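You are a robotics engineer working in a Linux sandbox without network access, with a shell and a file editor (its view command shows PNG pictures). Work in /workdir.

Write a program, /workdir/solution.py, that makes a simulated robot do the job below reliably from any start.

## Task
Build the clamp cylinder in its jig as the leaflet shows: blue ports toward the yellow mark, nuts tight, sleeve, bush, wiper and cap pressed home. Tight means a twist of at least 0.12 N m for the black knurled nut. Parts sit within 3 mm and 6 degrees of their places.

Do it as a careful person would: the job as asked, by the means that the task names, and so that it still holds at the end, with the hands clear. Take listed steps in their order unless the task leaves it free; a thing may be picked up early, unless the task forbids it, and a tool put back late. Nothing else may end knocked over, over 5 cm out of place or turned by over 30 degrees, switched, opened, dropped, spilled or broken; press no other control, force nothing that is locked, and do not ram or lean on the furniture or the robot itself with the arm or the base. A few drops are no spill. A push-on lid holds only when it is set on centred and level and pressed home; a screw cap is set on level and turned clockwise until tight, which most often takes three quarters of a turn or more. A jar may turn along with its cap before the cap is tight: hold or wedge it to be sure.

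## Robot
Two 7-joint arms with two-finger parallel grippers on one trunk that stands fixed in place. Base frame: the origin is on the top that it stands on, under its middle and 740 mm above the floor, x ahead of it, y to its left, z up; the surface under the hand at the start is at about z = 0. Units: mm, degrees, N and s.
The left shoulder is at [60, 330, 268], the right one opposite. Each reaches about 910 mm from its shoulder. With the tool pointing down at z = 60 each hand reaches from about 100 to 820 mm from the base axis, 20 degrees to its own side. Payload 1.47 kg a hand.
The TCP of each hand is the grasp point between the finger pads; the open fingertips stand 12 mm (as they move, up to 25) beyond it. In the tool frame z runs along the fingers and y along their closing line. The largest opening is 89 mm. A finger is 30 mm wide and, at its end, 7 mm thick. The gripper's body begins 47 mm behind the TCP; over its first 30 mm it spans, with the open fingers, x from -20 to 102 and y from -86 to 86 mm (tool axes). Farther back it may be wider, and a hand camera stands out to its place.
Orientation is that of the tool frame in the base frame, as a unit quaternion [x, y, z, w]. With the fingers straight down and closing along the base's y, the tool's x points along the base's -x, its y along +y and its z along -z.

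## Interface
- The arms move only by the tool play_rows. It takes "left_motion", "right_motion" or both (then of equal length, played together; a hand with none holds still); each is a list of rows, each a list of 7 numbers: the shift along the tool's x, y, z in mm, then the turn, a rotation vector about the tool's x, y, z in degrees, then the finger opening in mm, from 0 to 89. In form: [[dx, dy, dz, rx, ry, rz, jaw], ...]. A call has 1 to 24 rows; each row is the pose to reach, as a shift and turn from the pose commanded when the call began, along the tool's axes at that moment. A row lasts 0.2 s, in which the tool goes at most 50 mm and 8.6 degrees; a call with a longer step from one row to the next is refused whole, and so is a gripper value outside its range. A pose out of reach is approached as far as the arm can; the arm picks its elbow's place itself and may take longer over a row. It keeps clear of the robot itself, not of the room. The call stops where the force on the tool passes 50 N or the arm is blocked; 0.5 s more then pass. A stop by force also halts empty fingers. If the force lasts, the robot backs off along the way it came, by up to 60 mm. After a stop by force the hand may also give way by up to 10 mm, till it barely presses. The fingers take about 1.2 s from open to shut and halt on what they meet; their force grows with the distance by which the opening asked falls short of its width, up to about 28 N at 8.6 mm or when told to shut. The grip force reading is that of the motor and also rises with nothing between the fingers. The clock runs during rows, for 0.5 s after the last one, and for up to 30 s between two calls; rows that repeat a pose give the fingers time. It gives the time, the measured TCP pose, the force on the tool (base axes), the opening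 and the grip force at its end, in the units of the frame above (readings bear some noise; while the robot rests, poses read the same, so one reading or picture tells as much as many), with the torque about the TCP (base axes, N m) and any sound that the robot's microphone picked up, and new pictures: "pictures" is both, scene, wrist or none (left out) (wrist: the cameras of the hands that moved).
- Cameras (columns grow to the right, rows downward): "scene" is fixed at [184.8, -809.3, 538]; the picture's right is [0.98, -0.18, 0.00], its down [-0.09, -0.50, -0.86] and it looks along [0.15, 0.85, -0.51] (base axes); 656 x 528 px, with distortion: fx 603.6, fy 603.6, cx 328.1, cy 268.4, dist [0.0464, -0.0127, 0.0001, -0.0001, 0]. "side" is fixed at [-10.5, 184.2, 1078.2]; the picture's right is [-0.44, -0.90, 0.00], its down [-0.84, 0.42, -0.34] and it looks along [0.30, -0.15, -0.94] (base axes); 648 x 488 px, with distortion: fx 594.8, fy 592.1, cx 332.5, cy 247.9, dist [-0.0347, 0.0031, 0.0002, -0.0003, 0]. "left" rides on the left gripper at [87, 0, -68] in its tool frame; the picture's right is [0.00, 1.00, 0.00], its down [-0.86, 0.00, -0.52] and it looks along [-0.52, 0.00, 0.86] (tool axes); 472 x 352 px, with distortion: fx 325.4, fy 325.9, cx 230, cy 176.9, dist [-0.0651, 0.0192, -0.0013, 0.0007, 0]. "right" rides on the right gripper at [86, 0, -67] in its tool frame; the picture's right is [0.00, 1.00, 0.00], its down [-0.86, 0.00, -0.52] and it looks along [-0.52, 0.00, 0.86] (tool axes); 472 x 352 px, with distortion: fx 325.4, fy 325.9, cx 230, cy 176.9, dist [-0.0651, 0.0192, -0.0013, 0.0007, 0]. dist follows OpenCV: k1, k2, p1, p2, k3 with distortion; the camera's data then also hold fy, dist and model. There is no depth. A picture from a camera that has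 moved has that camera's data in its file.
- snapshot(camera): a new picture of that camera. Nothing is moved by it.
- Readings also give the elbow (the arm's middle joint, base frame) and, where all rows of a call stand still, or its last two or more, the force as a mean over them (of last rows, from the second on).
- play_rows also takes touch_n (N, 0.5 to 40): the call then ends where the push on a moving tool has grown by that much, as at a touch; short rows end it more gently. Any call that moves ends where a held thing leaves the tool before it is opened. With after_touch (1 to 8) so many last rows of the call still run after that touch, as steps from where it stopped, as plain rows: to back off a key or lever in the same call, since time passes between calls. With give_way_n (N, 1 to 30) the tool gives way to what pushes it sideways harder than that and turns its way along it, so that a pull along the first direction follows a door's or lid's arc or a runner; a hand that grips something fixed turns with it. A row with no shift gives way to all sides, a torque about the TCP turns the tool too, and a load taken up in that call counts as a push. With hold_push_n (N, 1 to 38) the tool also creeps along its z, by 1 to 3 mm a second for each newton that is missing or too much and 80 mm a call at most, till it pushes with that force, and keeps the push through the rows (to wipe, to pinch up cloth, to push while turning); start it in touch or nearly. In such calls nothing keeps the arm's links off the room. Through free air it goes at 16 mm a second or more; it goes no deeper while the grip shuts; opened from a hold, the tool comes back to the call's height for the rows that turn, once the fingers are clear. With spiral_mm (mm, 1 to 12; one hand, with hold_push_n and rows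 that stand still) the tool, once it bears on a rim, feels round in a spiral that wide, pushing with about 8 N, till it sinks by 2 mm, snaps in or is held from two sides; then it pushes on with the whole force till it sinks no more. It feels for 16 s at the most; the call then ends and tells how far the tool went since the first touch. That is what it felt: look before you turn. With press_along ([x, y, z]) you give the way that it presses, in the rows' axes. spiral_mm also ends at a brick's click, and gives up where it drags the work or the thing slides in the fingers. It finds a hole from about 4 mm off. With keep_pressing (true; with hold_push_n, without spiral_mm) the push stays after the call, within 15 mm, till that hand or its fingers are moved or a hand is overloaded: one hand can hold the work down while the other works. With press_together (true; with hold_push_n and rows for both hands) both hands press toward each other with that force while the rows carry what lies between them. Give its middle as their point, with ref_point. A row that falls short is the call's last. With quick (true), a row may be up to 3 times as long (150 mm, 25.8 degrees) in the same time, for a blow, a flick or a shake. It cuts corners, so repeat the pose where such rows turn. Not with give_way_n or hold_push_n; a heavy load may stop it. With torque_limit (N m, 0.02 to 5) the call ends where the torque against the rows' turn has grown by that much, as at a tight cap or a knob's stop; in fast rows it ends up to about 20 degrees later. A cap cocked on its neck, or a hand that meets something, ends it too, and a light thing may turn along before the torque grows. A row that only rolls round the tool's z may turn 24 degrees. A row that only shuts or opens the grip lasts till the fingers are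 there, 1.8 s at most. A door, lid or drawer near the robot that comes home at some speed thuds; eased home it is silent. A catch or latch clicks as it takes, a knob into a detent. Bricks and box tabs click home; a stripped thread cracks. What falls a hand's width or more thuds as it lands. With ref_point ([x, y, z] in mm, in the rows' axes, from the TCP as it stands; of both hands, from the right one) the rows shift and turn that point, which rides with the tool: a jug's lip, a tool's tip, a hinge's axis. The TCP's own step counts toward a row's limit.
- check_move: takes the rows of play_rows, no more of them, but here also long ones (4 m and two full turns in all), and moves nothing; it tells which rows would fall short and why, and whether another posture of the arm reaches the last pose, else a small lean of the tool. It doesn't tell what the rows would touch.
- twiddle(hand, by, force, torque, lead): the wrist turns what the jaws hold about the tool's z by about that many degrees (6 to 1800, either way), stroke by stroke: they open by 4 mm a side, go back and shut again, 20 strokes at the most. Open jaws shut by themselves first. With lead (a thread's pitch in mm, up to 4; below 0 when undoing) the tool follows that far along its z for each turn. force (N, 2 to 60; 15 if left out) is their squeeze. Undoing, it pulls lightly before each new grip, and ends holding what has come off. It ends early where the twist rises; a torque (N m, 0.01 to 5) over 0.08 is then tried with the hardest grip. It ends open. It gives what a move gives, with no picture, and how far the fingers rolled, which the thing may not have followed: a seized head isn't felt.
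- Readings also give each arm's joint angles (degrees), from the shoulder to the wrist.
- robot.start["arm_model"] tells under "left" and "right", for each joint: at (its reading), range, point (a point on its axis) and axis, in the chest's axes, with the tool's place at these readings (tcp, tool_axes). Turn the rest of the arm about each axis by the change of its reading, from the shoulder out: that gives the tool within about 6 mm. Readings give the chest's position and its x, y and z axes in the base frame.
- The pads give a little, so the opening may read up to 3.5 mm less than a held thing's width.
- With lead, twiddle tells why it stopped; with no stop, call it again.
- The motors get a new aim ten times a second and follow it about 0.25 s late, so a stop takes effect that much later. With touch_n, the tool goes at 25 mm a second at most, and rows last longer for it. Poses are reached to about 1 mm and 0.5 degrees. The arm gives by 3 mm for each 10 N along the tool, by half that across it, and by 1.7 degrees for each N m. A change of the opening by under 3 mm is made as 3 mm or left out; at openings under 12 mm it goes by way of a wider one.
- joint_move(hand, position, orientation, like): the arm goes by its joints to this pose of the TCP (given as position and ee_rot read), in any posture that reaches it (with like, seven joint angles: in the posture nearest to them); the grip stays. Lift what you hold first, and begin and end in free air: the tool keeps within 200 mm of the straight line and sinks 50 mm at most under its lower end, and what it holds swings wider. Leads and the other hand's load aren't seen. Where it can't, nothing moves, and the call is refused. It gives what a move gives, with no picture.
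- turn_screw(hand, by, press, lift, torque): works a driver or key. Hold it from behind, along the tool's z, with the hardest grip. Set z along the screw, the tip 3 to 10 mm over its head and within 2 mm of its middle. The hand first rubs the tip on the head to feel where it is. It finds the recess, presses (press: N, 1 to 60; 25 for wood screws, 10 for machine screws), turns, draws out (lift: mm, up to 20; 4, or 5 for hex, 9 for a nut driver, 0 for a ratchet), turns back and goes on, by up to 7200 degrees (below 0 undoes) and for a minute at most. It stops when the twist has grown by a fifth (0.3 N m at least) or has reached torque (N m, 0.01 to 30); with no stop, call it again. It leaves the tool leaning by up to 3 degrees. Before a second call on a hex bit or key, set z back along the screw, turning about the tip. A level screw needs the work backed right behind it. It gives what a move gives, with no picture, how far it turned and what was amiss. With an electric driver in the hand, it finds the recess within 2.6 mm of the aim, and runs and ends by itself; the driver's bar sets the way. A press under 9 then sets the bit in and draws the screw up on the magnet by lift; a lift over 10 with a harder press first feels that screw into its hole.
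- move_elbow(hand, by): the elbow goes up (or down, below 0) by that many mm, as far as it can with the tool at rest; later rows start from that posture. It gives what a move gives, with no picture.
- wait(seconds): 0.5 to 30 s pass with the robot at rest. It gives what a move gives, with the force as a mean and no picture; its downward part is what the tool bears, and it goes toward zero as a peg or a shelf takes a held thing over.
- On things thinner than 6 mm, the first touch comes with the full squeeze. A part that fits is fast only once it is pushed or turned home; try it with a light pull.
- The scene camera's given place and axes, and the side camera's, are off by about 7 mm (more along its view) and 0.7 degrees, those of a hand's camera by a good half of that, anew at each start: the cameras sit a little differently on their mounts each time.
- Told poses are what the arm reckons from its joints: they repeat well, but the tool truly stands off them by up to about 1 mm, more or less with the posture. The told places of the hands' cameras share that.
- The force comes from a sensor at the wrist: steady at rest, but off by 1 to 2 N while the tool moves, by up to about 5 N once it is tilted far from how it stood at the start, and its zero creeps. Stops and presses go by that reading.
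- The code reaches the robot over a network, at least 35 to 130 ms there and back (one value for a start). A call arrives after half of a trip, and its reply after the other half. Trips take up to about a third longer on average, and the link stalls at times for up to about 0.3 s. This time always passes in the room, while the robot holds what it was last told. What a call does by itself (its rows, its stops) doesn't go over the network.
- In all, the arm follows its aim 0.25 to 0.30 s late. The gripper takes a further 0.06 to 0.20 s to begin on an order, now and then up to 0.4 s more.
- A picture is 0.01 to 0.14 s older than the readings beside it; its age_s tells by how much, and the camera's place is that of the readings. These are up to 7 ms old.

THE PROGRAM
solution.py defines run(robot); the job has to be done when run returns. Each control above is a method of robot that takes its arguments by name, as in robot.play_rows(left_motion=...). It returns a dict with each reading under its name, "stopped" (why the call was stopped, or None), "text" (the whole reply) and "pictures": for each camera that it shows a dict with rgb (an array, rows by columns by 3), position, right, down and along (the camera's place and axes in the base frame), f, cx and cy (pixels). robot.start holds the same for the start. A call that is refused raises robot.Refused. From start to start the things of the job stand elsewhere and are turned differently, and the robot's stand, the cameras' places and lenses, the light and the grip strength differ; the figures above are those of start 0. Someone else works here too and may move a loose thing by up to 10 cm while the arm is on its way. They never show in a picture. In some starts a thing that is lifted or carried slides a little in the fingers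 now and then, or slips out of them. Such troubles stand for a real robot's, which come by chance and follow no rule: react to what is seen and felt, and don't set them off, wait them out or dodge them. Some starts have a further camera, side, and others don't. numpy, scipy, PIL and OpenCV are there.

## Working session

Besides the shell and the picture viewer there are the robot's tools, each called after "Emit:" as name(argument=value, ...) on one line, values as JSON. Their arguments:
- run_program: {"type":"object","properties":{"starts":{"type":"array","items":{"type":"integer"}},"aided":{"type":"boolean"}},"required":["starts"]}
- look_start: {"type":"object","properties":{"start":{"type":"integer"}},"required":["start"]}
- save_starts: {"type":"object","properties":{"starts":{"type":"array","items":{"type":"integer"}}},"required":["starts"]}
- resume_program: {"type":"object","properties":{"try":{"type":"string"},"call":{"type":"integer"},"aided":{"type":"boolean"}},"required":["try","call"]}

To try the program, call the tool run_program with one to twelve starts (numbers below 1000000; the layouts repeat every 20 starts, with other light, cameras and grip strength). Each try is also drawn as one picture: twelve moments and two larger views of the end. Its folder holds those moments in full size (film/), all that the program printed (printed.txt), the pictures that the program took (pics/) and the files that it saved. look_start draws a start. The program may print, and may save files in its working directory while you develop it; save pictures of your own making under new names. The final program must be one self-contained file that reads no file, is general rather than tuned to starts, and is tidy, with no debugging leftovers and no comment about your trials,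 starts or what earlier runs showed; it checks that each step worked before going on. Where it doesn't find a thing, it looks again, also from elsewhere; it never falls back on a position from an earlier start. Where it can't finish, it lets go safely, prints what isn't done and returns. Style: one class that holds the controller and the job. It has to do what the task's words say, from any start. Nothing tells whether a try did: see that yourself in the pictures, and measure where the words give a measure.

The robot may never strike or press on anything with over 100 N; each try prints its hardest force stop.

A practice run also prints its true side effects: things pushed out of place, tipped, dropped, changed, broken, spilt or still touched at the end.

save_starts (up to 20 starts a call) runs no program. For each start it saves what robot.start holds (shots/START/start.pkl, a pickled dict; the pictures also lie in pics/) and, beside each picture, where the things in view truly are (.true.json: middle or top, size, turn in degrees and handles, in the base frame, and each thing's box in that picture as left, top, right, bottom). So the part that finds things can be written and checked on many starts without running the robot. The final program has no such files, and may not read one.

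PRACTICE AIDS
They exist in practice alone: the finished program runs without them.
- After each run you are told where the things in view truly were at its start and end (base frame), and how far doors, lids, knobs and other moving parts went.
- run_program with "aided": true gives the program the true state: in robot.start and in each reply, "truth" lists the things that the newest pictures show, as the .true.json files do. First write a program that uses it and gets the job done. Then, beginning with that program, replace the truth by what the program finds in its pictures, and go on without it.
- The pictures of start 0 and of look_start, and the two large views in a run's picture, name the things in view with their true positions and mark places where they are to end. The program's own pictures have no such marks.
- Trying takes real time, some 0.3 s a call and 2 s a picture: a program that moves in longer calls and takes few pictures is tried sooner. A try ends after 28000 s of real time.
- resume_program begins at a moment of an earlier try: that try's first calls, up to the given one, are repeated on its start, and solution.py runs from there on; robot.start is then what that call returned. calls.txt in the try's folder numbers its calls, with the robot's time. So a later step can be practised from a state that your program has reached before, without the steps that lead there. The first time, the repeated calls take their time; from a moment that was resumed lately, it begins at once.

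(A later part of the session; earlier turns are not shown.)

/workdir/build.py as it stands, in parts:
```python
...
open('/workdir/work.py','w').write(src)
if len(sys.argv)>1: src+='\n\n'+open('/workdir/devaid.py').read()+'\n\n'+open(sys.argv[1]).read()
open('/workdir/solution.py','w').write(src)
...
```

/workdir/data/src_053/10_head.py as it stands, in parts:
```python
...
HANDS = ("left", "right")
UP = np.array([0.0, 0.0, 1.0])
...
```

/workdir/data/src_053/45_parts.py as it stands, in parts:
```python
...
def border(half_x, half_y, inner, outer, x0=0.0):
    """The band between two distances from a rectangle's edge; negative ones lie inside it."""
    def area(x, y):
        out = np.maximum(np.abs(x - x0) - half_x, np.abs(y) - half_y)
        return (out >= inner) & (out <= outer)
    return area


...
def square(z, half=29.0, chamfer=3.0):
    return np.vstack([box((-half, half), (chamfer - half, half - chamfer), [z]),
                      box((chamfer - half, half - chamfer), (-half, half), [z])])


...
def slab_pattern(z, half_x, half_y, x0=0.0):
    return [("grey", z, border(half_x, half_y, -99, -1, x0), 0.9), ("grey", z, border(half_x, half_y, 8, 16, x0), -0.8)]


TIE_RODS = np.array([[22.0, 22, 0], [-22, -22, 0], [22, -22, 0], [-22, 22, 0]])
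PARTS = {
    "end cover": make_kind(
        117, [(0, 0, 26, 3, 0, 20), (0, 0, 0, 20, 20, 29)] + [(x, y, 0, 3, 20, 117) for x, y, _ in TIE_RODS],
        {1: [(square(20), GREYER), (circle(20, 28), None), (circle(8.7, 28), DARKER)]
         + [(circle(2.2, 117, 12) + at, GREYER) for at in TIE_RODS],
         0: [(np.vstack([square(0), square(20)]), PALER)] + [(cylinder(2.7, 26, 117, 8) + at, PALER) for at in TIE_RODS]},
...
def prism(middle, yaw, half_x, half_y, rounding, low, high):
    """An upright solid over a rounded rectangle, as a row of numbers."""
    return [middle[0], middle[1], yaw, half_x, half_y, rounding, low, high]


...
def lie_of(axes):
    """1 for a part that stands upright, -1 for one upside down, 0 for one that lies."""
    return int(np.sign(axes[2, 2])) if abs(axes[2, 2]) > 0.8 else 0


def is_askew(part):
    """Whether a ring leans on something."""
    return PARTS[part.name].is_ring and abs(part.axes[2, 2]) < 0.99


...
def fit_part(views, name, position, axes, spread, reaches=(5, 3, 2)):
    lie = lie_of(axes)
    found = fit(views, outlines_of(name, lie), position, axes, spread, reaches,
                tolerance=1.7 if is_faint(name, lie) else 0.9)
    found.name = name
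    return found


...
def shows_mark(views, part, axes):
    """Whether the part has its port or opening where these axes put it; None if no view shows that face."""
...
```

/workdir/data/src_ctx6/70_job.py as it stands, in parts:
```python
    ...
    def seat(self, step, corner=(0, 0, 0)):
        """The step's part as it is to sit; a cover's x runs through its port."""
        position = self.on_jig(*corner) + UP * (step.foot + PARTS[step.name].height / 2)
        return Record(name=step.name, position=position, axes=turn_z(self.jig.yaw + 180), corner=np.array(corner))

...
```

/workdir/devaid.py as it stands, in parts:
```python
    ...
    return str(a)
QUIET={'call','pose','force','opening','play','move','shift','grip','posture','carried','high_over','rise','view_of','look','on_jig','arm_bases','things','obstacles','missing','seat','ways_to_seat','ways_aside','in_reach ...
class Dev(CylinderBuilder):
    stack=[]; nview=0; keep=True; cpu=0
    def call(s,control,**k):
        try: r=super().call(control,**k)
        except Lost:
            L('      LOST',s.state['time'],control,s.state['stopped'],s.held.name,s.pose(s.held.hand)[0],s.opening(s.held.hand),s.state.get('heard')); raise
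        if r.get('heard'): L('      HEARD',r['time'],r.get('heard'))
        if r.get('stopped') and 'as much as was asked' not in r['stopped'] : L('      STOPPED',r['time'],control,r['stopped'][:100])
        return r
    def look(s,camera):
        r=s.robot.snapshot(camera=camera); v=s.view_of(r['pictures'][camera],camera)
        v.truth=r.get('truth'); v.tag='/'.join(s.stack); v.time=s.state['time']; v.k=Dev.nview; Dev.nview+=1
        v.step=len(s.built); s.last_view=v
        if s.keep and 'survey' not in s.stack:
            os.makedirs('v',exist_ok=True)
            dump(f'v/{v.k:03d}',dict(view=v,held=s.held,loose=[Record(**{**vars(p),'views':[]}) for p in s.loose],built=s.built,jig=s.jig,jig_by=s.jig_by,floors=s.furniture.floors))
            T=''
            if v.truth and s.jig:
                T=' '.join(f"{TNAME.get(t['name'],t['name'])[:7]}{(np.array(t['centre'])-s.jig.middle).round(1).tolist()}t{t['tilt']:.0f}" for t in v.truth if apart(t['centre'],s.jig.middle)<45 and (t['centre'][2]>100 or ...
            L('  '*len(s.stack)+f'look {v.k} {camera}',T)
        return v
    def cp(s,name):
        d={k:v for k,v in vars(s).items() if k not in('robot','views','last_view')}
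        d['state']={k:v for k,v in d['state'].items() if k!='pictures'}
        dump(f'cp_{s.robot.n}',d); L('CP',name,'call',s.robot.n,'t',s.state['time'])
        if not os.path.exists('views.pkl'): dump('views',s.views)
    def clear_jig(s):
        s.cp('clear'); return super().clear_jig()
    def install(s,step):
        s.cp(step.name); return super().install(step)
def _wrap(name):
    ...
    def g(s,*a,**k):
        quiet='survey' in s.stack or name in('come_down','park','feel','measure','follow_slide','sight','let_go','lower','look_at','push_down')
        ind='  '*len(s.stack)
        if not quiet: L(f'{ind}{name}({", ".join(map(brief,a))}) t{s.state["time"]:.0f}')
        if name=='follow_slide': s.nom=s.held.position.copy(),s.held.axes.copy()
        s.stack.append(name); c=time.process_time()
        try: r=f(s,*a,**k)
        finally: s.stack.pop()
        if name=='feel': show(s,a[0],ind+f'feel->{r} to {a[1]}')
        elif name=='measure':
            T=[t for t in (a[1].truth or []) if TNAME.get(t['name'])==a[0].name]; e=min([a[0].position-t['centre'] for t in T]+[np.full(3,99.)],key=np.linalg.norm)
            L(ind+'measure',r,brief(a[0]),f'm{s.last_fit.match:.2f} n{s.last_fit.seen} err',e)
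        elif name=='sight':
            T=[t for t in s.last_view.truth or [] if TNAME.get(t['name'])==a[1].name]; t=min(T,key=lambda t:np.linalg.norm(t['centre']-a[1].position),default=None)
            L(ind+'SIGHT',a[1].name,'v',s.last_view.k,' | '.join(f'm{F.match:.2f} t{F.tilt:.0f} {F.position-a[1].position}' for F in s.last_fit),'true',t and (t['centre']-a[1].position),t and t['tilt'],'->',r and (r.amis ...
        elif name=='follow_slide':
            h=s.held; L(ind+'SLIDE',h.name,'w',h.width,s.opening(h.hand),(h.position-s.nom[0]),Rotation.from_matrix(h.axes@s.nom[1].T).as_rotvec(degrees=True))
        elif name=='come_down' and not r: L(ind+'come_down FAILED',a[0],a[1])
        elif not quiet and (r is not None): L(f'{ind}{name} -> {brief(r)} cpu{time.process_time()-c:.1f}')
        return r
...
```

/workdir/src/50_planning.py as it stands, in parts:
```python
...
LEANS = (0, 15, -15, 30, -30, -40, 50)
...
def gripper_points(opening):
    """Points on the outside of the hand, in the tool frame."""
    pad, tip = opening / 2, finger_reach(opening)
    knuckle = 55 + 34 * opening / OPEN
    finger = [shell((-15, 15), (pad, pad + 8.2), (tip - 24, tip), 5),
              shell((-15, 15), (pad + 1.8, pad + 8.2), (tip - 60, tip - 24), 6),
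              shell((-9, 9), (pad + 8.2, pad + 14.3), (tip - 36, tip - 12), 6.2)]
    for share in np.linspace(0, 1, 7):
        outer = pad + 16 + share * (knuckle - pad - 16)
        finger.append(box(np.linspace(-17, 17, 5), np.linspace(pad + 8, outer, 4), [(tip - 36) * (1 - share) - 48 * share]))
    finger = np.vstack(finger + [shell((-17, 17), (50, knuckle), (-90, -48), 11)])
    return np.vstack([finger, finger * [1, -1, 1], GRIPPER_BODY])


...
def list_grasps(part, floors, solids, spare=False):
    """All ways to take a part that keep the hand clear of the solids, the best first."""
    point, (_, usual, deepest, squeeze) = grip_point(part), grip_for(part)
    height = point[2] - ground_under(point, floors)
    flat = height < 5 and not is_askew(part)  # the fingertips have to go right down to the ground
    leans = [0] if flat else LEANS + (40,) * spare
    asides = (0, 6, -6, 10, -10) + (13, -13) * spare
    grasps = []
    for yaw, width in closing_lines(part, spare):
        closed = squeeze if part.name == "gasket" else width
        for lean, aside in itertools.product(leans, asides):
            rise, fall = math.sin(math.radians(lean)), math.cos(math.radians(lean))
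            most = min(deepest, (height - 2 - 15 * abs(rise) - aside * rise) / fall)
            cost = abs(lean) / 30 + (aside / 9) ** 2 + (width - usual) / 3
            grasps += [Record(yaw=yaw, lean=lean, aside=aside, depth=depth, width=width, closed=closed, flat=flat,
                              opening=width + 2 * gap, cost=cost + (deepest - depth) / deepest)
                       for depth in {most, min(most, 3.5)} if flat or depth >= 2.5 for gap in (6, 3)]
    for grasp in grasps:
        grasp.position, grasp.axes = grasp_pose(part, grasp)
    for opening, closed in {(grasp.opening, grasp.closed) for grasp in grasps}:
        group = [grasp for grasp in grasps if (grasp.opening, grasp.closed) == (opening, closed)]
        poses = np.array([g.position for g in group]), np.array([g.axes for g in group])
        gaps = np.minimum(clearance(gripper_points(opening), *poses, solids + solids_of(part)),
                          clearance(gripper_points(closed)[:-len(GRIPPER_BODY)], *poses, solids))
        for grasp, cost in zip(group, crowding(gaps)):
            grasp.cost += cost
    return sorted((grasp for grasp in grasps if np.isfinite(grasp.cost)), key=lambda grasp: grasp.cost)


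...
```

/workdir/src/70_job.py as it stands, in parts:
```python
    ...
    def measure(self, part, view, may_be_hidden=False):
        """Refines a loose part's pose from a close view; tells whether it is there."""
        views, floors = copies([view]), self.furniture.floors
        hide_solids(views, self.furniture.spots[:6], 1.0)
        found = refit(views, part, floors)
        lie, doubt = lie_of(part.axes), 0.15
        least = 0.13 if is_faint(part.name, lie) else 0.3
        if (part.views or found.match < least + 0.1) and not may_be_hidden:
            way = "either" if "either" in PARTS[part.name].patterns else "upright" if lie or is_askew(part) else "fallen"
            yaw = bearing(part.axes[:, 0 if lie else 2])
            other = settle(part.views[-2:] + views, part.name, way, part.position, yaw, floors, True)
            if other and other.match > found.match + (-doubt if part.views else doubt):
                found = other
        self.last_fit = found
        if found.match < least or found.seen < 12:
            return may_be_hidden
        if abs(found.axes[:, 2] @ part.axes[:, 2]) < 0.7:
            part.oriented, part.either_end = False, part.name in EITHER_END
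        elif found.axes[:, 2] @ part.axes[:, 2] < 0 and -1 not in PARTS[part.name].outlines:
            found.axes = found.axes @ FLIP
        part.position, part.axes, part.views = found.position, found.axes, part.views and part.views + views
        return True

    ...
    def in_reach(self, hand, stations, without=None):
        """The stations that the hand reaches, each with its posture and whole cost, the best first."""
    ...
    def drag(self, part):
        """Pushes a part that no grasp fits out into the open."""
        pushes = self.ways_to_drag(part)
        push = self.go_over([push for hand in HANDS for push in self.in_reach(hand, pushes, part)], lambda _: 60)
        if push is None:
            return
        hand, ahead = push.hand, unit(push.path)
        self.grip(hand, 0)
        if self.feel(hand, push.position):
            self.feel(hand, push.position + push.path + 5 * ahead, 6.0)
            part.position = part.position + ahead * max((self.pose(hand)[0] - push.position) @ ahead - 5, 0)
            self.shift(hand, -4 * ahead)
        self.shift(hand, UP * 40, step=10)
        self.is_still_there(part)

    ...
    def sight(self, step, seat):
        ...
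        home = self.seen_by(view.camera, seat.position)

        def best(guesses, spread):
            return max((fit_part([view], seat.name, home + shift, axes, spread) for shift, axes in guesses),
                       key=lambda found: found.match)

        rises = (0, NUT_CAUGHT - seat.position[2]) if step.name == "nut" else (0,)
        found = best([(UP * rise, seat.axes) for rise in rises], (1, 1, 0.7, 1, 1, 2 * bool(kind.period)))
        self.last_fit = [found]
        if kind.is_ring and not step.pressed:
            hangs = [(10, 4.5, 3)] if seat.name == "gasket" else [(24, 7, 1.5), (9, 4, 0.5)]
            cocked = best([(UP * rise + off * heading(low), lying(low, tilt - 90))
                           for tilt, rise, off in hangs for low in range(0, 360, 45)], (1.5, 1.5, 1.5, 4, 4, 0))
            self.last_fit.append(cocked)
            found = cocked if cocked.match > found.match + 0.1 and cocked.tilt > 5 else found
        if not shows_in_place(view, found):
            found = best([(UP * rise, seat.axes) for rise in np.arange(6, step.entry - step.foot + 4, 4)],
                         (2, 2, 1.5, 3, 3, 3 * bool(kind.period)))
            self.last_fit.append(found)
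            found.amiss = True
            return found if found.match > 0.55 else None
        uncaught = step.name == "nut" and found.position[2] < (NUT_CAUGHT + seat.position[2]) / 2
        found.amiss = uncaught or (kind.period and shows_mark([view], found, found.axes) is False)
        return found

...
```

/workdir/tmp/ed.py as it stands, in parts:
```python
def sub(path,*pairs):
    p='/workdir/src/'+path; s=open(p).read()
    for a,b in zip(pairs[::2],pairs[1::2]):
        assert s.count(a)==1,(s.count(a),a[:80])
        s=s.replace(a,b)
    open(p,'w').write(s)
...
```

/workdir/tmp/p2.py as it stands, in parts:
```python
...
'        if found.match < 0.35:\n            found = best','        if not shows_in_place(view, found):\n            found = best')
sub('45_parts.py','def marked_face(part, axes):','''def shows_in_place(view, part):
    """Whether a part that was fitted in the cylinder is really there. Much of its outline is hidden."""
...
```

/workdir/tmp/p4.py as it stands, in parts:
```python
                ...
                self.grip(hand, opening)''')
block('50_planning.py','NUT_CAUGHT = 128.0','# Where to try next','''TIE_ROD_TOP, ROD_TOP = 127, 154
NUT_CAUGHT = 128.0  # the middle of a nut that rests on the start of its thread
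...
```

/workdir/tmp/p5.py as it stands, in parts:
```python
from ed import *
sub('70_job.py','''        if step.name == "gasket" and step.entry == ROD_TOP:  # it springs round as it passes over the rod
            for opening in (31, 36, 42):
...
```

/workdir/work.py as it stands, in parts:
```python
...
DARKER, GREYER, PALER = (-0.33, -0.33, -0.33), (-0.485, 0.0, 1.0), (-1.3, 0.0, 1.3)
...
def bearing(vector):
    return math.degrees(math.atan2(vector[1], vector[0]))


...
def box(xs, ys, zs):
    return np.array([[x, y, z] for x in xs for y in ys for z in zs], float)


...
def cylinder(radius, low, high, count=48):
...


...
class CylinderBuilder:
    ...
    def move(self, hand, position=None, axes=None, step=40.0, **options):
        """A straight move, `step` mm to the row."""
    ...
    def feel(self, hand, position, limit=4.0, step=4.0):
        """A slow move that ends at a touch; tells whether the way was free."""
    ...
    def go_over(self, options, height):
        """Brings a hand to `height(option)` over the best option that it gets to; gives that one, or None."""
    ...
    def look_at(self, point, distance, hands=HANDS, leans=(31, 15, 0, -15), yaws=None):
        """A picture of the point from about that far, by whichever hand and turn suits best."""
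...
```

```bash
cd /workdir/tmp; python3 - <<'E'
from ed import *
sub('50_planning.py','''    leans = [0] if flat else LEANS + (40,) * spare
''','','itertools.product(leans, asides)','itertools.product([0] if flat else LEANS, asides)')
sub('70_job.py','''        push = self.go_over([push for hand in HANDS for push in self.in_reach(hand, pushes, part)], lambda _: 60)
''','''        push = self.go_over([push for hand in HANDS for push in self.in_reach(hand, pushes, part)], lambda _: 130)
''','''        if self.feel(hand, push.position):
''','''        self.move(hand, push.position + UP * 40, step=20)
        if self.feel(hand, push.position):
''','''        self.last_fit = found
''','','''        self.last_fit = [found]
''','','''            self.last_fit.append(cocked)
''','','''            self.last_fit.append(found)
''','')
s=open('/workdir/devaid.py').read()
s=s.replace("class Dev(CylinderBuilder):","""LAST={}
def _spy(name,f):
    def g(*a,**k):
        r=f(*a,**k); LAST[name]=(a,r); return r
    return g
refit=_spy('refit',refit); shows_in_place=_spy('shows',shows_in_place)
class Dev(CylinderBuilder):""")
s=s.replace("f'm{s.last_fit.match:.2f} n{s.last_fit.seen} err'","f'm{LAST[\"refit\"][1].match:.2f} n{LAST[\"refit\"][1].seen} err'")
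s=s.replace("for F in s.last_fit)","for F in [LAST['shows'][0][1]]+[r]*(r is not None and r is not LAST['shows'][0][1]))")
s=s.replace("'lost_part','seat_below'}","'lost_part','seat_below','spot_costs','ways_to_drag'}")
open('/workdir/devaid.py','w').write(s)
E
cd ..; python3 build.py; python3 tmp/lint.py; cat src/10_head.py src/30_camera.py src/35_fit.py src/40_jig.py
```

```text
2232 lines
undefined set()
self.? set()
unused set() set()
long [545, 548, 897, 1007, 1041, 1591, 1633, 1895, 1989]
"""Builds the clamp cylinder in its jig, in the order of the leaflet.

Lengths are in mm, angles in degrees, forces in N, all in the robot's base frame.
"""
import itertools
import math
from types import SimpleNamespace

import cv2
import numpy as np
from scipy import ndimage
from scipy.optimize import least_squares
from scipy.spatial.transform import Rotation

HANDS = ("left", "right")
UP = np.array([0.0, 0.0, 1.0])
FLIP = np.diag([1.0, -1.0, -1.0])  # turns a part end over end
OPEN = 89.0
WOOD = np.array([165.0, 125.0, 80.0])  # pictures are balanced so that the bench has this colour
CAMERA_PLACE = np.array([87.0, 0.0, -68.0])  # in the tool frame
CAMERA_AIM = np.array([-0.46, 0.0, 0.888])  # a line of sight that passes clear of the fingers

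# Contrasts: weights on red, green and blue that rise from outside a shape to inside it.
DARKER, GREYER, PALER = (-0.33, -0.33, -0.33), (-0.485, 0.0, 1.0), (-1.3, 0.0, 1.3)

JIG_TOP = 10.0
TRAY_TOP = 18.0


class Record(SimpleNamespace):
    """Named values, compared by identity."""

    __eq__, __ne__, __hash__ = object.__eq__, object.__ne__, object.__hash__


# ---------------------------------------------------------------- cameras

def make_view(picture, camera):
    left, _, right = np.linalg.svd([picture["right"], picture["down"], picture["along"]])
    origin, axes = np.array(picture["position"], float), left @ right
    return Record(camera=camera, image=picture["rgb"].astype(np.float32), origin=origin, axes=axes,
                  told_origin=origin, told_axes=axes,
                  focal=np.array([picture["f"], picture.get("fy", picture["f"])]),
                  centre=np.array([picture["cx"], picture["cy"]]),
                  distortion=np.array(picture.get("dist", np.zeros(5)), float))


def remount(view, mount):
    """Corrects a view by its camera's mounting error: a shift, and a turn in mm at 200 mm."""
    view.origin = view.told_origin + mount[:3] @ view.told_axes
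    view.axes = Rotation.from_rotvec(mount[3:6] / 200).as_matrix() @ view.told_axes


def project(view, points):
    local = (np.asarray(points, float) - view.origin) @ view.axes.T
    depth = np.maximum(local[..., 2], 1e-3)
    x, y = np.clip(local[..., 0] / depth, -1.5, 1.5), np.clip(local[..., 1] / depth, -1.5, 1.5)
    k1, k2, p1, p2, k3 = view.distortion
    r = x * x + y * y
    gain = 1 + r * (k1 + r * (k2 + r * k3))
    bent = [x * gain + 2 * p1 * x * y + p2 * (r + 2 * x * x),
            y * gain + p1 * (r + 2 * y * y) + 2 * p2 * x * y]
    return np.stack(bent, -1) * view.focal + view.centre


def back_project(view, pixels, z):
    """The points at height z that the pixels show."""
    plain = (np.asarray(pixels, float).reshape(-1, 1, 2) - view.centre) / view.focal
    plain = cv2.undistortPoints(plain, np.eye(3), view.distortion).reshape(-1, 2)
    rays = np.c_[plain, np.ones(len(plain))] @ view.axes
    return view.origin + rays * ((z - view.origin[2]) / np.minimum(rays[:, 2], -1e-3))[:, None]


def in_picture(view, pixels, margin=3):
    size = np.array(view.image.shape[1::-1])
    return np.all((pixels > margin) & (pixels < size - 1 - margin), axis=-1)


def sample(image, pixels):
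    flat = pixels.reshape(-1, 2).astype(np.float32)
    flat = np.pad(flat, ((0, -len(flat) % 256 or 256), (0, 0))).reshape(-1, 256, 2)
    values = cv2.remap(image, flat, None, cv2.INTER_LINEAR, borderMode=cv2.BORDER_REPLICATE)
    values = values.reshape(-1, *image.shape[2:])[:pixels.size // 2]
    return values.reshape(pixels.shape[:-1] + image.shape[2:])


def tones(colours):
    """Redness, blueness and lightness as log ratios; the bench has about 0.27, -0.43 and 0."""
    r, g, b = np.moveaxis(np.log(np.maximum(colours, 0) + 4), -1, 0)
    return r - g, b - g, np.log(np.maximum(colours, 0).max(-1) + 4) - math.log(WOOD[0] + 4)


def bench_colour(view):
    """The bench's colour as this camera sees it, or None where it hardly shows."""
    grid = box(np.arange(50, 750, 10), np.arange(-700, 700, 10), [0])
    pixels = project(view, grid)
    colours = sample(view.image, pixels[in_picture(view, pixels)])
    red, blue, _ = tones(colours)
    wooden = (red > 0.1) & (red < 0.6) & (blue > -0.8) & (blue < -0.2) & (red - blue > 0.5)
    return np.median(colours[wooden], axis=0) if wooden.sum() > 100 else None


def ramp(value, start, end):
    return np.clip((value - start) / (end - start), 0, 1)


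def likeness(colours, name):
    """How well colours fit a colour's name, from 0 to 1."""
    red, blue, light = tones(colours)
    neutral = ramp(blue - red, -0.48, -0.28) * ramp(blue - red, 0.3, 0.12) * ramp(red, -0.2, -0.1)
    return {
        "wood": lambda: ramp(blue - red, -0.35, -0.48) * ramp(red, 0.45, 0.36) * ramp(blue, -0.62, -0.5),
        "grey": lambda: neutral * ramp(light, -1.05, -0.8),
        "white": lambda: neutral * ramp(light, -0.25, 0),
        "dark": lambda: ramp(light, -0.7, -1.05) * ramp(np.abs(red) + np.abs(blue), 0.55, 0.35),
        "shadow": lambda: ramp(light, -0.45, -0.9),
        "blue": lambda: ramp(blue, 0.05, 0.25) * ramp(red, 0.1, -0.1),
        "green": lambda: ramp(red, -0.1, -0.3) * ramp(blue, 0, -0.2),
        "brass": lambda: ramp(blue, -0.5, -0.7) * ramp(red, 0.48, 0.36),
        "bronze": lambda: ramp(red, 0.33, 0.48) * ramp(blue, -0.22, -0.36),
        "red": lambda: ramp(red, 0.6, 0.85) * ramp(blue, -0.4, -0.28),
        "yellow": lambda: ramp(blue, -0.7, -0.9) * ramp(np.abs(red - 0.22), 0.33, 0.23) * (light > -0.9),
        "maroon": lambda: ramp(np.abs(red - 0.62), 0.42, 0.32) * (blue > -0.25) * (np.abs(light + 0.75) < 0.65),
        "cream": lambda: ramp(red, 0.3, 0.2) * ramp(light, -0.6, -0.4),
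    }[name]().astype(np.float32)


def blobs(mask, least):
    """The pixels of each connected patch of a mask."""
    count, labels, stats, _ = cv2.connectedComponentsWithStats(mask.astype(np.uint8))
    found = []
    for k in range(1, count):
        left, top, width, height, area = stats[k]
        if area >= least:
            rows, columns = np.nonzero(labels[top:top + height, left:left + width] == k)
            found.append(np.c_[columns + left, rows + top].astype(float))
    return found


# ---------------------------------------------------------------- fitting shapes to edges

def outline(view, corners, gap=3.0):
    """Points along the silhouette of a convex body, with their outward normals in the picture.

    Each point is given as (corner, next corner, share of the way between them).
    """
    pixels = project(view, corners)
    first = cv2.convexHull(pixels.astype(np.float32), returnPoints=False).ravel()
    second = np.roll(first, -1)
    sides = pixels[second] - pixels[first]
    lengths = np.linalg.norm(sides, axis=1) + 1e-9
    ends = np.r_[0, np.cumsum(lengths)]
    along = np.arange(gap / 2, ends[-1], gap)
    side = np.searchsorted(ends, along) - 1
    normals = np.c_[sides[:, 1], -sides[:, 0]] / lengths[:, None]
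    normals *= np.sign(np.sum(normals * (pixels[first] - pixels.mean(0))))
    return first[side], second[side], (along - ends[side]) / lengths[side], normals[side]


def find_edges(view, pixels, normals, contrast, reach):
    """Offset and strength of the best edge along each normal.

    `contrast` weighs the colour inside against that outside; None takes any change.
    """
    steps = np.arange(-reach - 1.5, reach + 1.6, 0.5)
    profile = sample(view.image, pixels[:, None] + steps[:, None] * normals[:, None])
    change = (profile[:, :-4] + profile[:, 1:-3] - profile[:, 3:-1] - profile[:, 4:]) / 2
    change = np.linalg.norm(change, axis=2) / 1.7 if contrast is None else change @ np.array(contrast)
    steps = steps[2:-2]
    best = np.argmax((change * (1 - 0.4 * (steps / reach) ** 2))[:, 1:-1], axis=1) + 1
    before, peak, after = (change[np.arange(len(best)), best + k] for k in (-1, 0, 1))
    fine = np.clip(0.5 * (before - after) / np.minimum(before - 2 * peak + after, -1e-6), -1, 1)
    is_peak = (peak >= before - 1) & (peak >= after - 1)
    return steps[best] + 0.5 * fine, np.where(is_peak, peak, 0)


def match_edges(view, bodies, reach, least=8.0, gap=2.5, ignore_fingers=True):
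    """Pairs the outlines of (corners, contrast) bodies with the picture's edges near them."""
    columns, base, seen = [], 0, 0
    for corners, contrast in bodies:
        first, second, share, normals = outline(view, corners, gap)
        pixels = project(view, corners[first] + share[:, None] * (corners[second] - corners[first]))
        visible = in_picture(view, pixels)
        if ignore_fingers:
            visible &= sample(view.blocked, pixels) == 0
        offsets, strengths = find_edges(view, pixels, normals, contrast, reach)
        keep = visible & (strengths > least)
        columns.append([a[keep] for a in (first + base, second + base, share, normals,
                                          pixels + offsets[:, None] * normals, strengths)])
        base, seen = base + len(corners), seen + visible.sum()
    first, second, share, normals, targets, strengths = map(np.concatenate, zip(*columns))
    return Record(first=first, second=second, share=share[:, None], normals=normals, targets=targets,
                  strengths=strengths, seen=seen)


def edge_errors(view, bodies, match):
    corners = np.vstack([corners for corners, _ in bodies])
    points = corners[match.first] + match.share * (corners[match.second] - corners[match.first])
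    return np.sum((project(view, points) - match.targets) * match.normals, axis=1)


def placed(bodies, position, axes):
    return [(corners @ axes.T + position, contrast) for corners, contrast in bodies]


def soften(errors, scale):
    """Errors whose squares add up to a loss that gives little weight to outliers."""
    return np.sign(errors) * scale * np.sqrt(np.log1p((errors / scale) ** 2))


# ---------------------------------------------------------------- the fingers in a hand's pictures

def finger_bodies(opening):
    """The fingers' silhouettes in the tool frame."""
    pad, tip = opening / 2, finger_reach(opening)
    corners = np.array([[-13.4, pad, tip - 22], [-13.4, pad, tip - 2.9], [13.4, pad, tip - 2.9],
                        [15, pad + 1.8, tip - 2], [15, pad + 8.2, tip - 2], [15, pad + 8.2, tip - 11]])
    return [(corners * [1, side, 1], DARKER) for side in (-1, 1)]


def finger_mask(view):
    """Where the fingers hide the scene."""
    mask = np.zeros(view.image.shape[:2], np.uint8)
    if view.camera in HANDS:
        pad, tip = view.opening / 2, finger_reach(view.opening)
        finger = np.vstack([box((-15.5, 16), (pad - 1, pad + 8.5), [tip + 0.5]),
                            box((-15.5, 16), (pad - 1, pad + 15), [tip - 30]),
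                            box((-15.5, 16), (pad - 3, pad + 30), [tip - 60])])
        for side in (-1, 1):
            pixels = project(view, finger * [1, side, 1] @ view.tool[1].T + view.tool[0])
            cv2.fillConvexPoly(mask, cv2.convexHull(pixels.round().astype(np.int32)), 255)
    return mask


def in_tool_frame(view):
    """The same view with the tool as its frame."""
    position, axes = view.tool
    return Record(**{**vars(view), "origin": axes.T @ (view.origin - position), "axes": view.axes @ axes,
                     "told_origin": CAMERA_PLACE, "told_axes": view.told_axes @ axes,
                     "tool": (np.zeros(3), np.eye(3))})


def fit(views, bodies, position, axes, spread, reaches=(6, 3, 2), least=8.0, tolerance=0.9):
    """The pose at which the bodies' outlines best match the pictures' edges.

    `spread` tells how far the guess may be off: along x, y and z, and in turns about them.
    """
    spread = np.maximum(np.array(spread, float), 1e-3)

    def pose(x):
        return position + x[:3], Rotation.from_rotvec(x[3:], degrees=True).as_matrix() @ axes

    def errors(x, matches, scale):
        shape = placed(bodies, *pose(x * spread))
        return np.concatenate([soften(edge_errors(view, shape, match), scale)
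                               for view, match in zip(views, matches)] + [x])

    x = np.zeros(6)
    for reach in reaches:
        matches = [match_edges(view, placed(bodies, *pose(x * spread)), reach, least) for view in views]
        x = least_squares(errors, x, args=(matches, max(0.5, reach / 5)), max_nfev=6).x
    shape = placed(bodies, *pose(x * spread))
    close = sum(np.sum(np.abs(edge_errors(view, shape, match)) < tolerance) for view, match in zip(views, matches))
    seen = sum(match.seen for match in matches)
    position, axes = pose(x * spread)
    return Record(position=position, axes=axes, match=close / (seen + 5), seen=seen,
                  tilt=math.degrees(math.acos(np.clip(axes[2, 2], -1, 1))))


def turned(*profile, count=40):
    """A convex body of revolution from (radius, height) pairs."""
    return np.vstack([circle(radius, z, count) for radius, z in profile])


# ---------------------------------------------------------------- the jig

def jig_bodies():
    """Convex pieces of the jig round its middle, the label toward -x, each with its contrast."""
    bodies = [(box((-75, 60), (-70, 70), (0, JIG_TOP)), DARKER),
              (box((-70.5, -48.5), (-35, 35), (JIG_TOP, JIG_TOP + 0.2)), (0.4, 0.6, 0))]
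    profile = ((29.6, JIG_TOP), (40, JIG_TOP), (40, 22), (31.5, 22), (29.6, 17))
    for quarter in range(4):
        for side in (-18.1, 18.1):
            block = np.array([[x, side + y, z] for x, z in profile for y in (-6.6, 6.6)])
            bodies.append((block @ turn_z(90 * quarter).T, (0, 0.6, 0.4)))
    return bodies


def jig_likeness(view, middle, yaw):
    """The share of the jig's colour pattern that a view shows at this place."""
    blocks = np.array([body[body[:, 2] == 22].mean(0) for body, _ in jig_bodies()[2:]])
    plate = np.vstack([box((-60, -25, 0, 25), (-60, 60), [JIG_TOP]), box([52], (-30, 0, 30), [JIG_TOP]),
                       box((-12, 0, 12), (-12, 0, 12), [JIG_TOP])])
    label = box((-67.5, -51.5), (-30, -15, 0, 15, 30), [JIG_TOP])
    shares = []
    for points, colour in ((blocks, "cream"), (plate, "maroon"), (label, "yellow")):
        pixels = project(view, points @ turn_z(yaw).T + at_height(middle, 0))
        shares.append(np.mean(likeness(sample(view.image, pixels), colour) * in_picture(view, pixels)))
    return 0.3 * shares[0] + 0.5 * shares[1] + 0.2 * shares[2]


def spot_jig(view):
    """(likeness, middle, yaw) of the best match of the jig in a view, found from its label."""
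    best = (0.0, None, None)
    yellow = cv2.morphologyEx(likeness(view.image, "yellow"), cv2.MORPH_CLOSE, np.ones((3, 3), np.uint8))
    for pixels in blobs(yellow > 0.5, 25):
        points = back_project(view, pixels, JIG_TOP)[:, :2]
        centre, size, angle = cv2.minAreaRect(points.astype(np.float32))
        if not (45 < max(size) < 90 and 12 < min(size) < 40 and np.hypot(*centre) < 1000):
            continue
        across = angle + (90 if size[0] > size[1] else 0)
        for yaw in across + np.array([-4, 0, 4, 176, 180, 184]):
            middle = at_height(centre, 0) + 59.5 * heading(yaw)
            best = max(best, (jig_likeness(view, middle, yaw), middle, wrap(yaw)), key=lambda b: b[0])
    return best


def jig_edges(view, jig):
    """The jig's edges in one view, found round its rough place; None where it hardly shows."""
    tops = np.vstack([box((32.5, 39), (side - 5, side, side + 5), [22]) @ turn_z(90 * quarter).T
                      for quarter in range(4) for side in (-18.1, 18.1)])
    middles = jig.middle + box(np.arange(-20, 21, 2), np.arange(-20, 21, 2), [0])
    guesses = []
    for yaw in jig.yaw + np.arange(-6, 7, 2):
        green = sample(view.image, project(view, middles[:, None] + tops @ turn_z(yaw).T))[..., 1].mean(1)
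        guesses.append((green.max(), middles[green.argmax()], yaw))
    _, middle, yaw = max(guesses, key=lambda guess: guess[0])
    if jig_likeness(view, middle, yaw) < 0.6:
        return None
    found = fit([view], jig_bodies(), middle, turn_z(yaw), (3, 3, 8, 1, 1, 2), (5, 3, 2), 12)
    if found.match < 0.45:
        return None
    return match_edges(view, placed(jig_bodies(), found.position, found.axes), 2, 12)


def calibrate(views, jig):
    """A hand camera's mounting error and the jig's place, from the edges of the jig and the fingers."""
    hand_views = [in_tool_frame(view) for view in views[:6]]
    sightings = [(view, jig_edges(view, jig)) for view in views]
    jig_views = [view for view, edges in sightings if edges]
    if len(jig_views) < 2:
        raise Unfinished("the jig could not be measured")
    fingers, pieces = finger_bodies(views[0].opening), jig_bodies()
    guess = np.r_[np.zeros(6), jig.middle[:2], jig.yaw, np.zeros(3 * len(jig_views))]
    spread = np.r_[5, 5, 8, 1.5, 1.5, 1.5, 20, 20, 20, np.full(3 * len(jig_views), 0.5)]

    def arrange(x):
        for view in hand_views + jig_views:
            remount(view, x)
        for view, stray in zip(jig_views, x[9:].reshape(-1, 3)):
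            view.origin = view.origin + stray
        bodies = placed(pieces, at_height(x[6:8], 0), turn_z(x[8]))
        return [(view, bodies) for view in jig_views] + [(view, fingers) for view in hand_views]

    def errors(x, matches, scale):
        edges = [soften(edge_errors(view, bodies, match), scale) * 12 / math.sqrt(len(match.first) + 20)
                 for (view, bodies), match in zip(arrange(x), matches)]
        return np.concatenate(edges + [(x - guess) / spread])

    jig_matches = [edges for _, edges in sightings if edges]
    x = least_squares(errors, guess, args=(jig_matches, 10.0), max_nfev=8).x
    for reach in (16, 8, 4, 2, 2):
        arrange(x)
        matches = [match_edges(view, fingers, reach, 20, ignore_fingers=False) for view in hand_views]
        x = least_squares(errors, x, args=(jig_matches + matches, max(0.4, reach / 6)), max_nfev=8).x
    for view in views:
        remount(view, x)
    return x[:6], at_height(x[6:8], 0), x[8]
```

```bash
cd /workdir; for n in 545 548 897 1007 1041 1591 1633 1895 1989; do sed -n "${n}p" work.py; done; grep -n amiss src/70_job.py
```

```text
         0: [(np.vstack([square(0), square(20)]), PALER)] + [(cylinder(2.7, 26, 117, 8) + at, PALER) for at in TIE_RODS]},
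         "fallen": slab_pattern(45, 10, 29, -48) + [("grey", 49, lambda x, y: border(40, 1.5, -9, 0, 15)(x, abs(y) - 22), 0.4)]},
        return fit_part(views, part.name, part.position, axes if lie_of(axes) else part.axes, (3, 3, 3, *turns), (8, 4, 2))
        finger.append(box(np.linspace(-17, 17, 5), np.linspace(pad + 8, outer, 4), [(tip - 36) * (1 - share) - 48 * share]))
        return [(bearing(part.axes[:, 2]) + turn + off, width) for turn in (0, 180) for off in (0, 20, -20)[:1 + 2 * spare]]
            way = "either" if "either" in PARTS[part.name].patterns else "upright" if lie or is_askew(part) else "fallen"
        corners = [corner for corner in map(tuple, TIE_RODS) if corner not in taken] if step.name == "nut" else [(0, 0, 0)]
        grasps = list_grasps(part, self.furniture.floors, fixed + [prism(self.jig.middle, self.jig.yaw, 29, 29, 2, 0, 159)])
        view = (kind.period and self.look_at(seat.position, 230, leans=leans, yaws=self.jig.yaw + np.arange(-45, 46, 15))
496:            found.amiss = True
499:        found.amiss = uncaught or (kind.period and shows_mark([view], found, found.axes) is False)
540:            if found.amiss:
```

```bash
cd /workdir/tmp; python3 - <<'E'
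from ed import *
sub('45_parts.py','''         0: [(np.vstack([square(0), square(20)]), PALER)] + [(cylinder(2.7, 26, 117, 8) + at, PALER) for at in TIE_RODS]},
''','''         0: [(np.vstack([square(0), square(20)]), PALER)]
         + [(cylinder(2.7, 26, 117, 8) + at, PALER) for at in TIE_RODS]},
''','''         "fallen": slab_pattern(45, 10, 29, -48) + [("grey", 49, lambda x, y: border(40, 1.5, -9, 0, 15)(x, abs(y) - 22), 0.4)]},
''','''         "fallen": slab_pattern(45, 10, 29, -48)
         + [("grey", 49, lambda x, y: border(40, 1.5, -9, 0, 15)(x, abs(y) - 22), 0.4)]},
''','''        return fit_part(views, part.name, part.position, axes if lie_of(axes) else part.axes, (3, 3, 3, *turns), (8, 4, 2))
''','''        axes = axes if lie_of(axes) else part.axes
        return fit_part(views, part.name, part.position, axes, (3, 3, 3, *turns), (8, 4, 2))
''')
sub('50_planning.py','''        outer = pad + 16 + share * (knuckle - pad - 16)
        finger.append(box(np.linspace(-17, 17, 5), np.linspace(pad + 8, outer, 4), [(tip - 36) * (1 - share) - 48 * share]))
''','''        outer, level = pad + 16 + share * (knuckle - pad - 16), (tip - 36) * (1 - share) - 48 * share
        finger.append(box(np.linspace(-17, 17, 5), np.linspace(pad + 8, outer, 4), [level]))
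''','''        return [(bearing(part.axes[:, 2]) + turn + off, width) for turn in (0, 180) for off in (0, 20, -20)[:1 + 2 * spare]]
''','''        offsets = (0, 20, -20) if spare else (0,)
        return [(bearing(part.axes[:, 2]) + turn + offset, width) for turn in (0, 180) for offset in offsets]
''')
sub('70_job.py','''            way = "either" if "either" in PARTS[part.name].patterns else "upright" if lie or is_askew(part) else "fallen"
''','''            way = "upright" if lie or is_askew(part) else "fallen"
            way = "either" if "either" in PARTS[part.name].patterns else way
''','''        corners = [corner for corner in map(tuple, TIE_RODS) if corner not in taken] if step.name == "nut" else [(0, 0, 0)]
''','''        corners = [at for at in map(tuple, TIE_RODS) if at not in taken] if step.name == "nut" else [(0, 0, 0)]
''','''        grasps = list_grasps(part, self.furniture.floors, fixed + [prism(self.jig.middle, self.jig.yaw, 29, 29, 2, 0, 159)])
''','''        built = prism(self.jig.middle, self.jig.yaw, 29, 29, 2, 0, 159)
        grasps = list_grasps(part, self.furniture.floors, fixed + [built])
''','''        view = (kind.period and self.look_at(seat.position, 230, leans=leans, yaws=self.jig.yaw + np.arange(-45, 46, 15))
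''','''        facing_port = self.jig.yaw + np.arange(-45, 46, 15)
        view = (kind.period and self.look_at(seat.position, 230, leans=leans, yaws=facing_port)
''','''        found.amiss = uncaught or (kind.period and shows_mark([view], found, found.axes) is False)
''','''        turned_away = kind.period > 0 and shows_mark([view], found, found.axes) is False
        found.amiss = uncaught or turned_away
''')
E
cd ..; python3 build.py tmp/full.py; python3 tmp/lint.py; cp -r src data/src_058
```

```text
2387 lines
undefined set()
self.? set()
unused set() set()
long []
```

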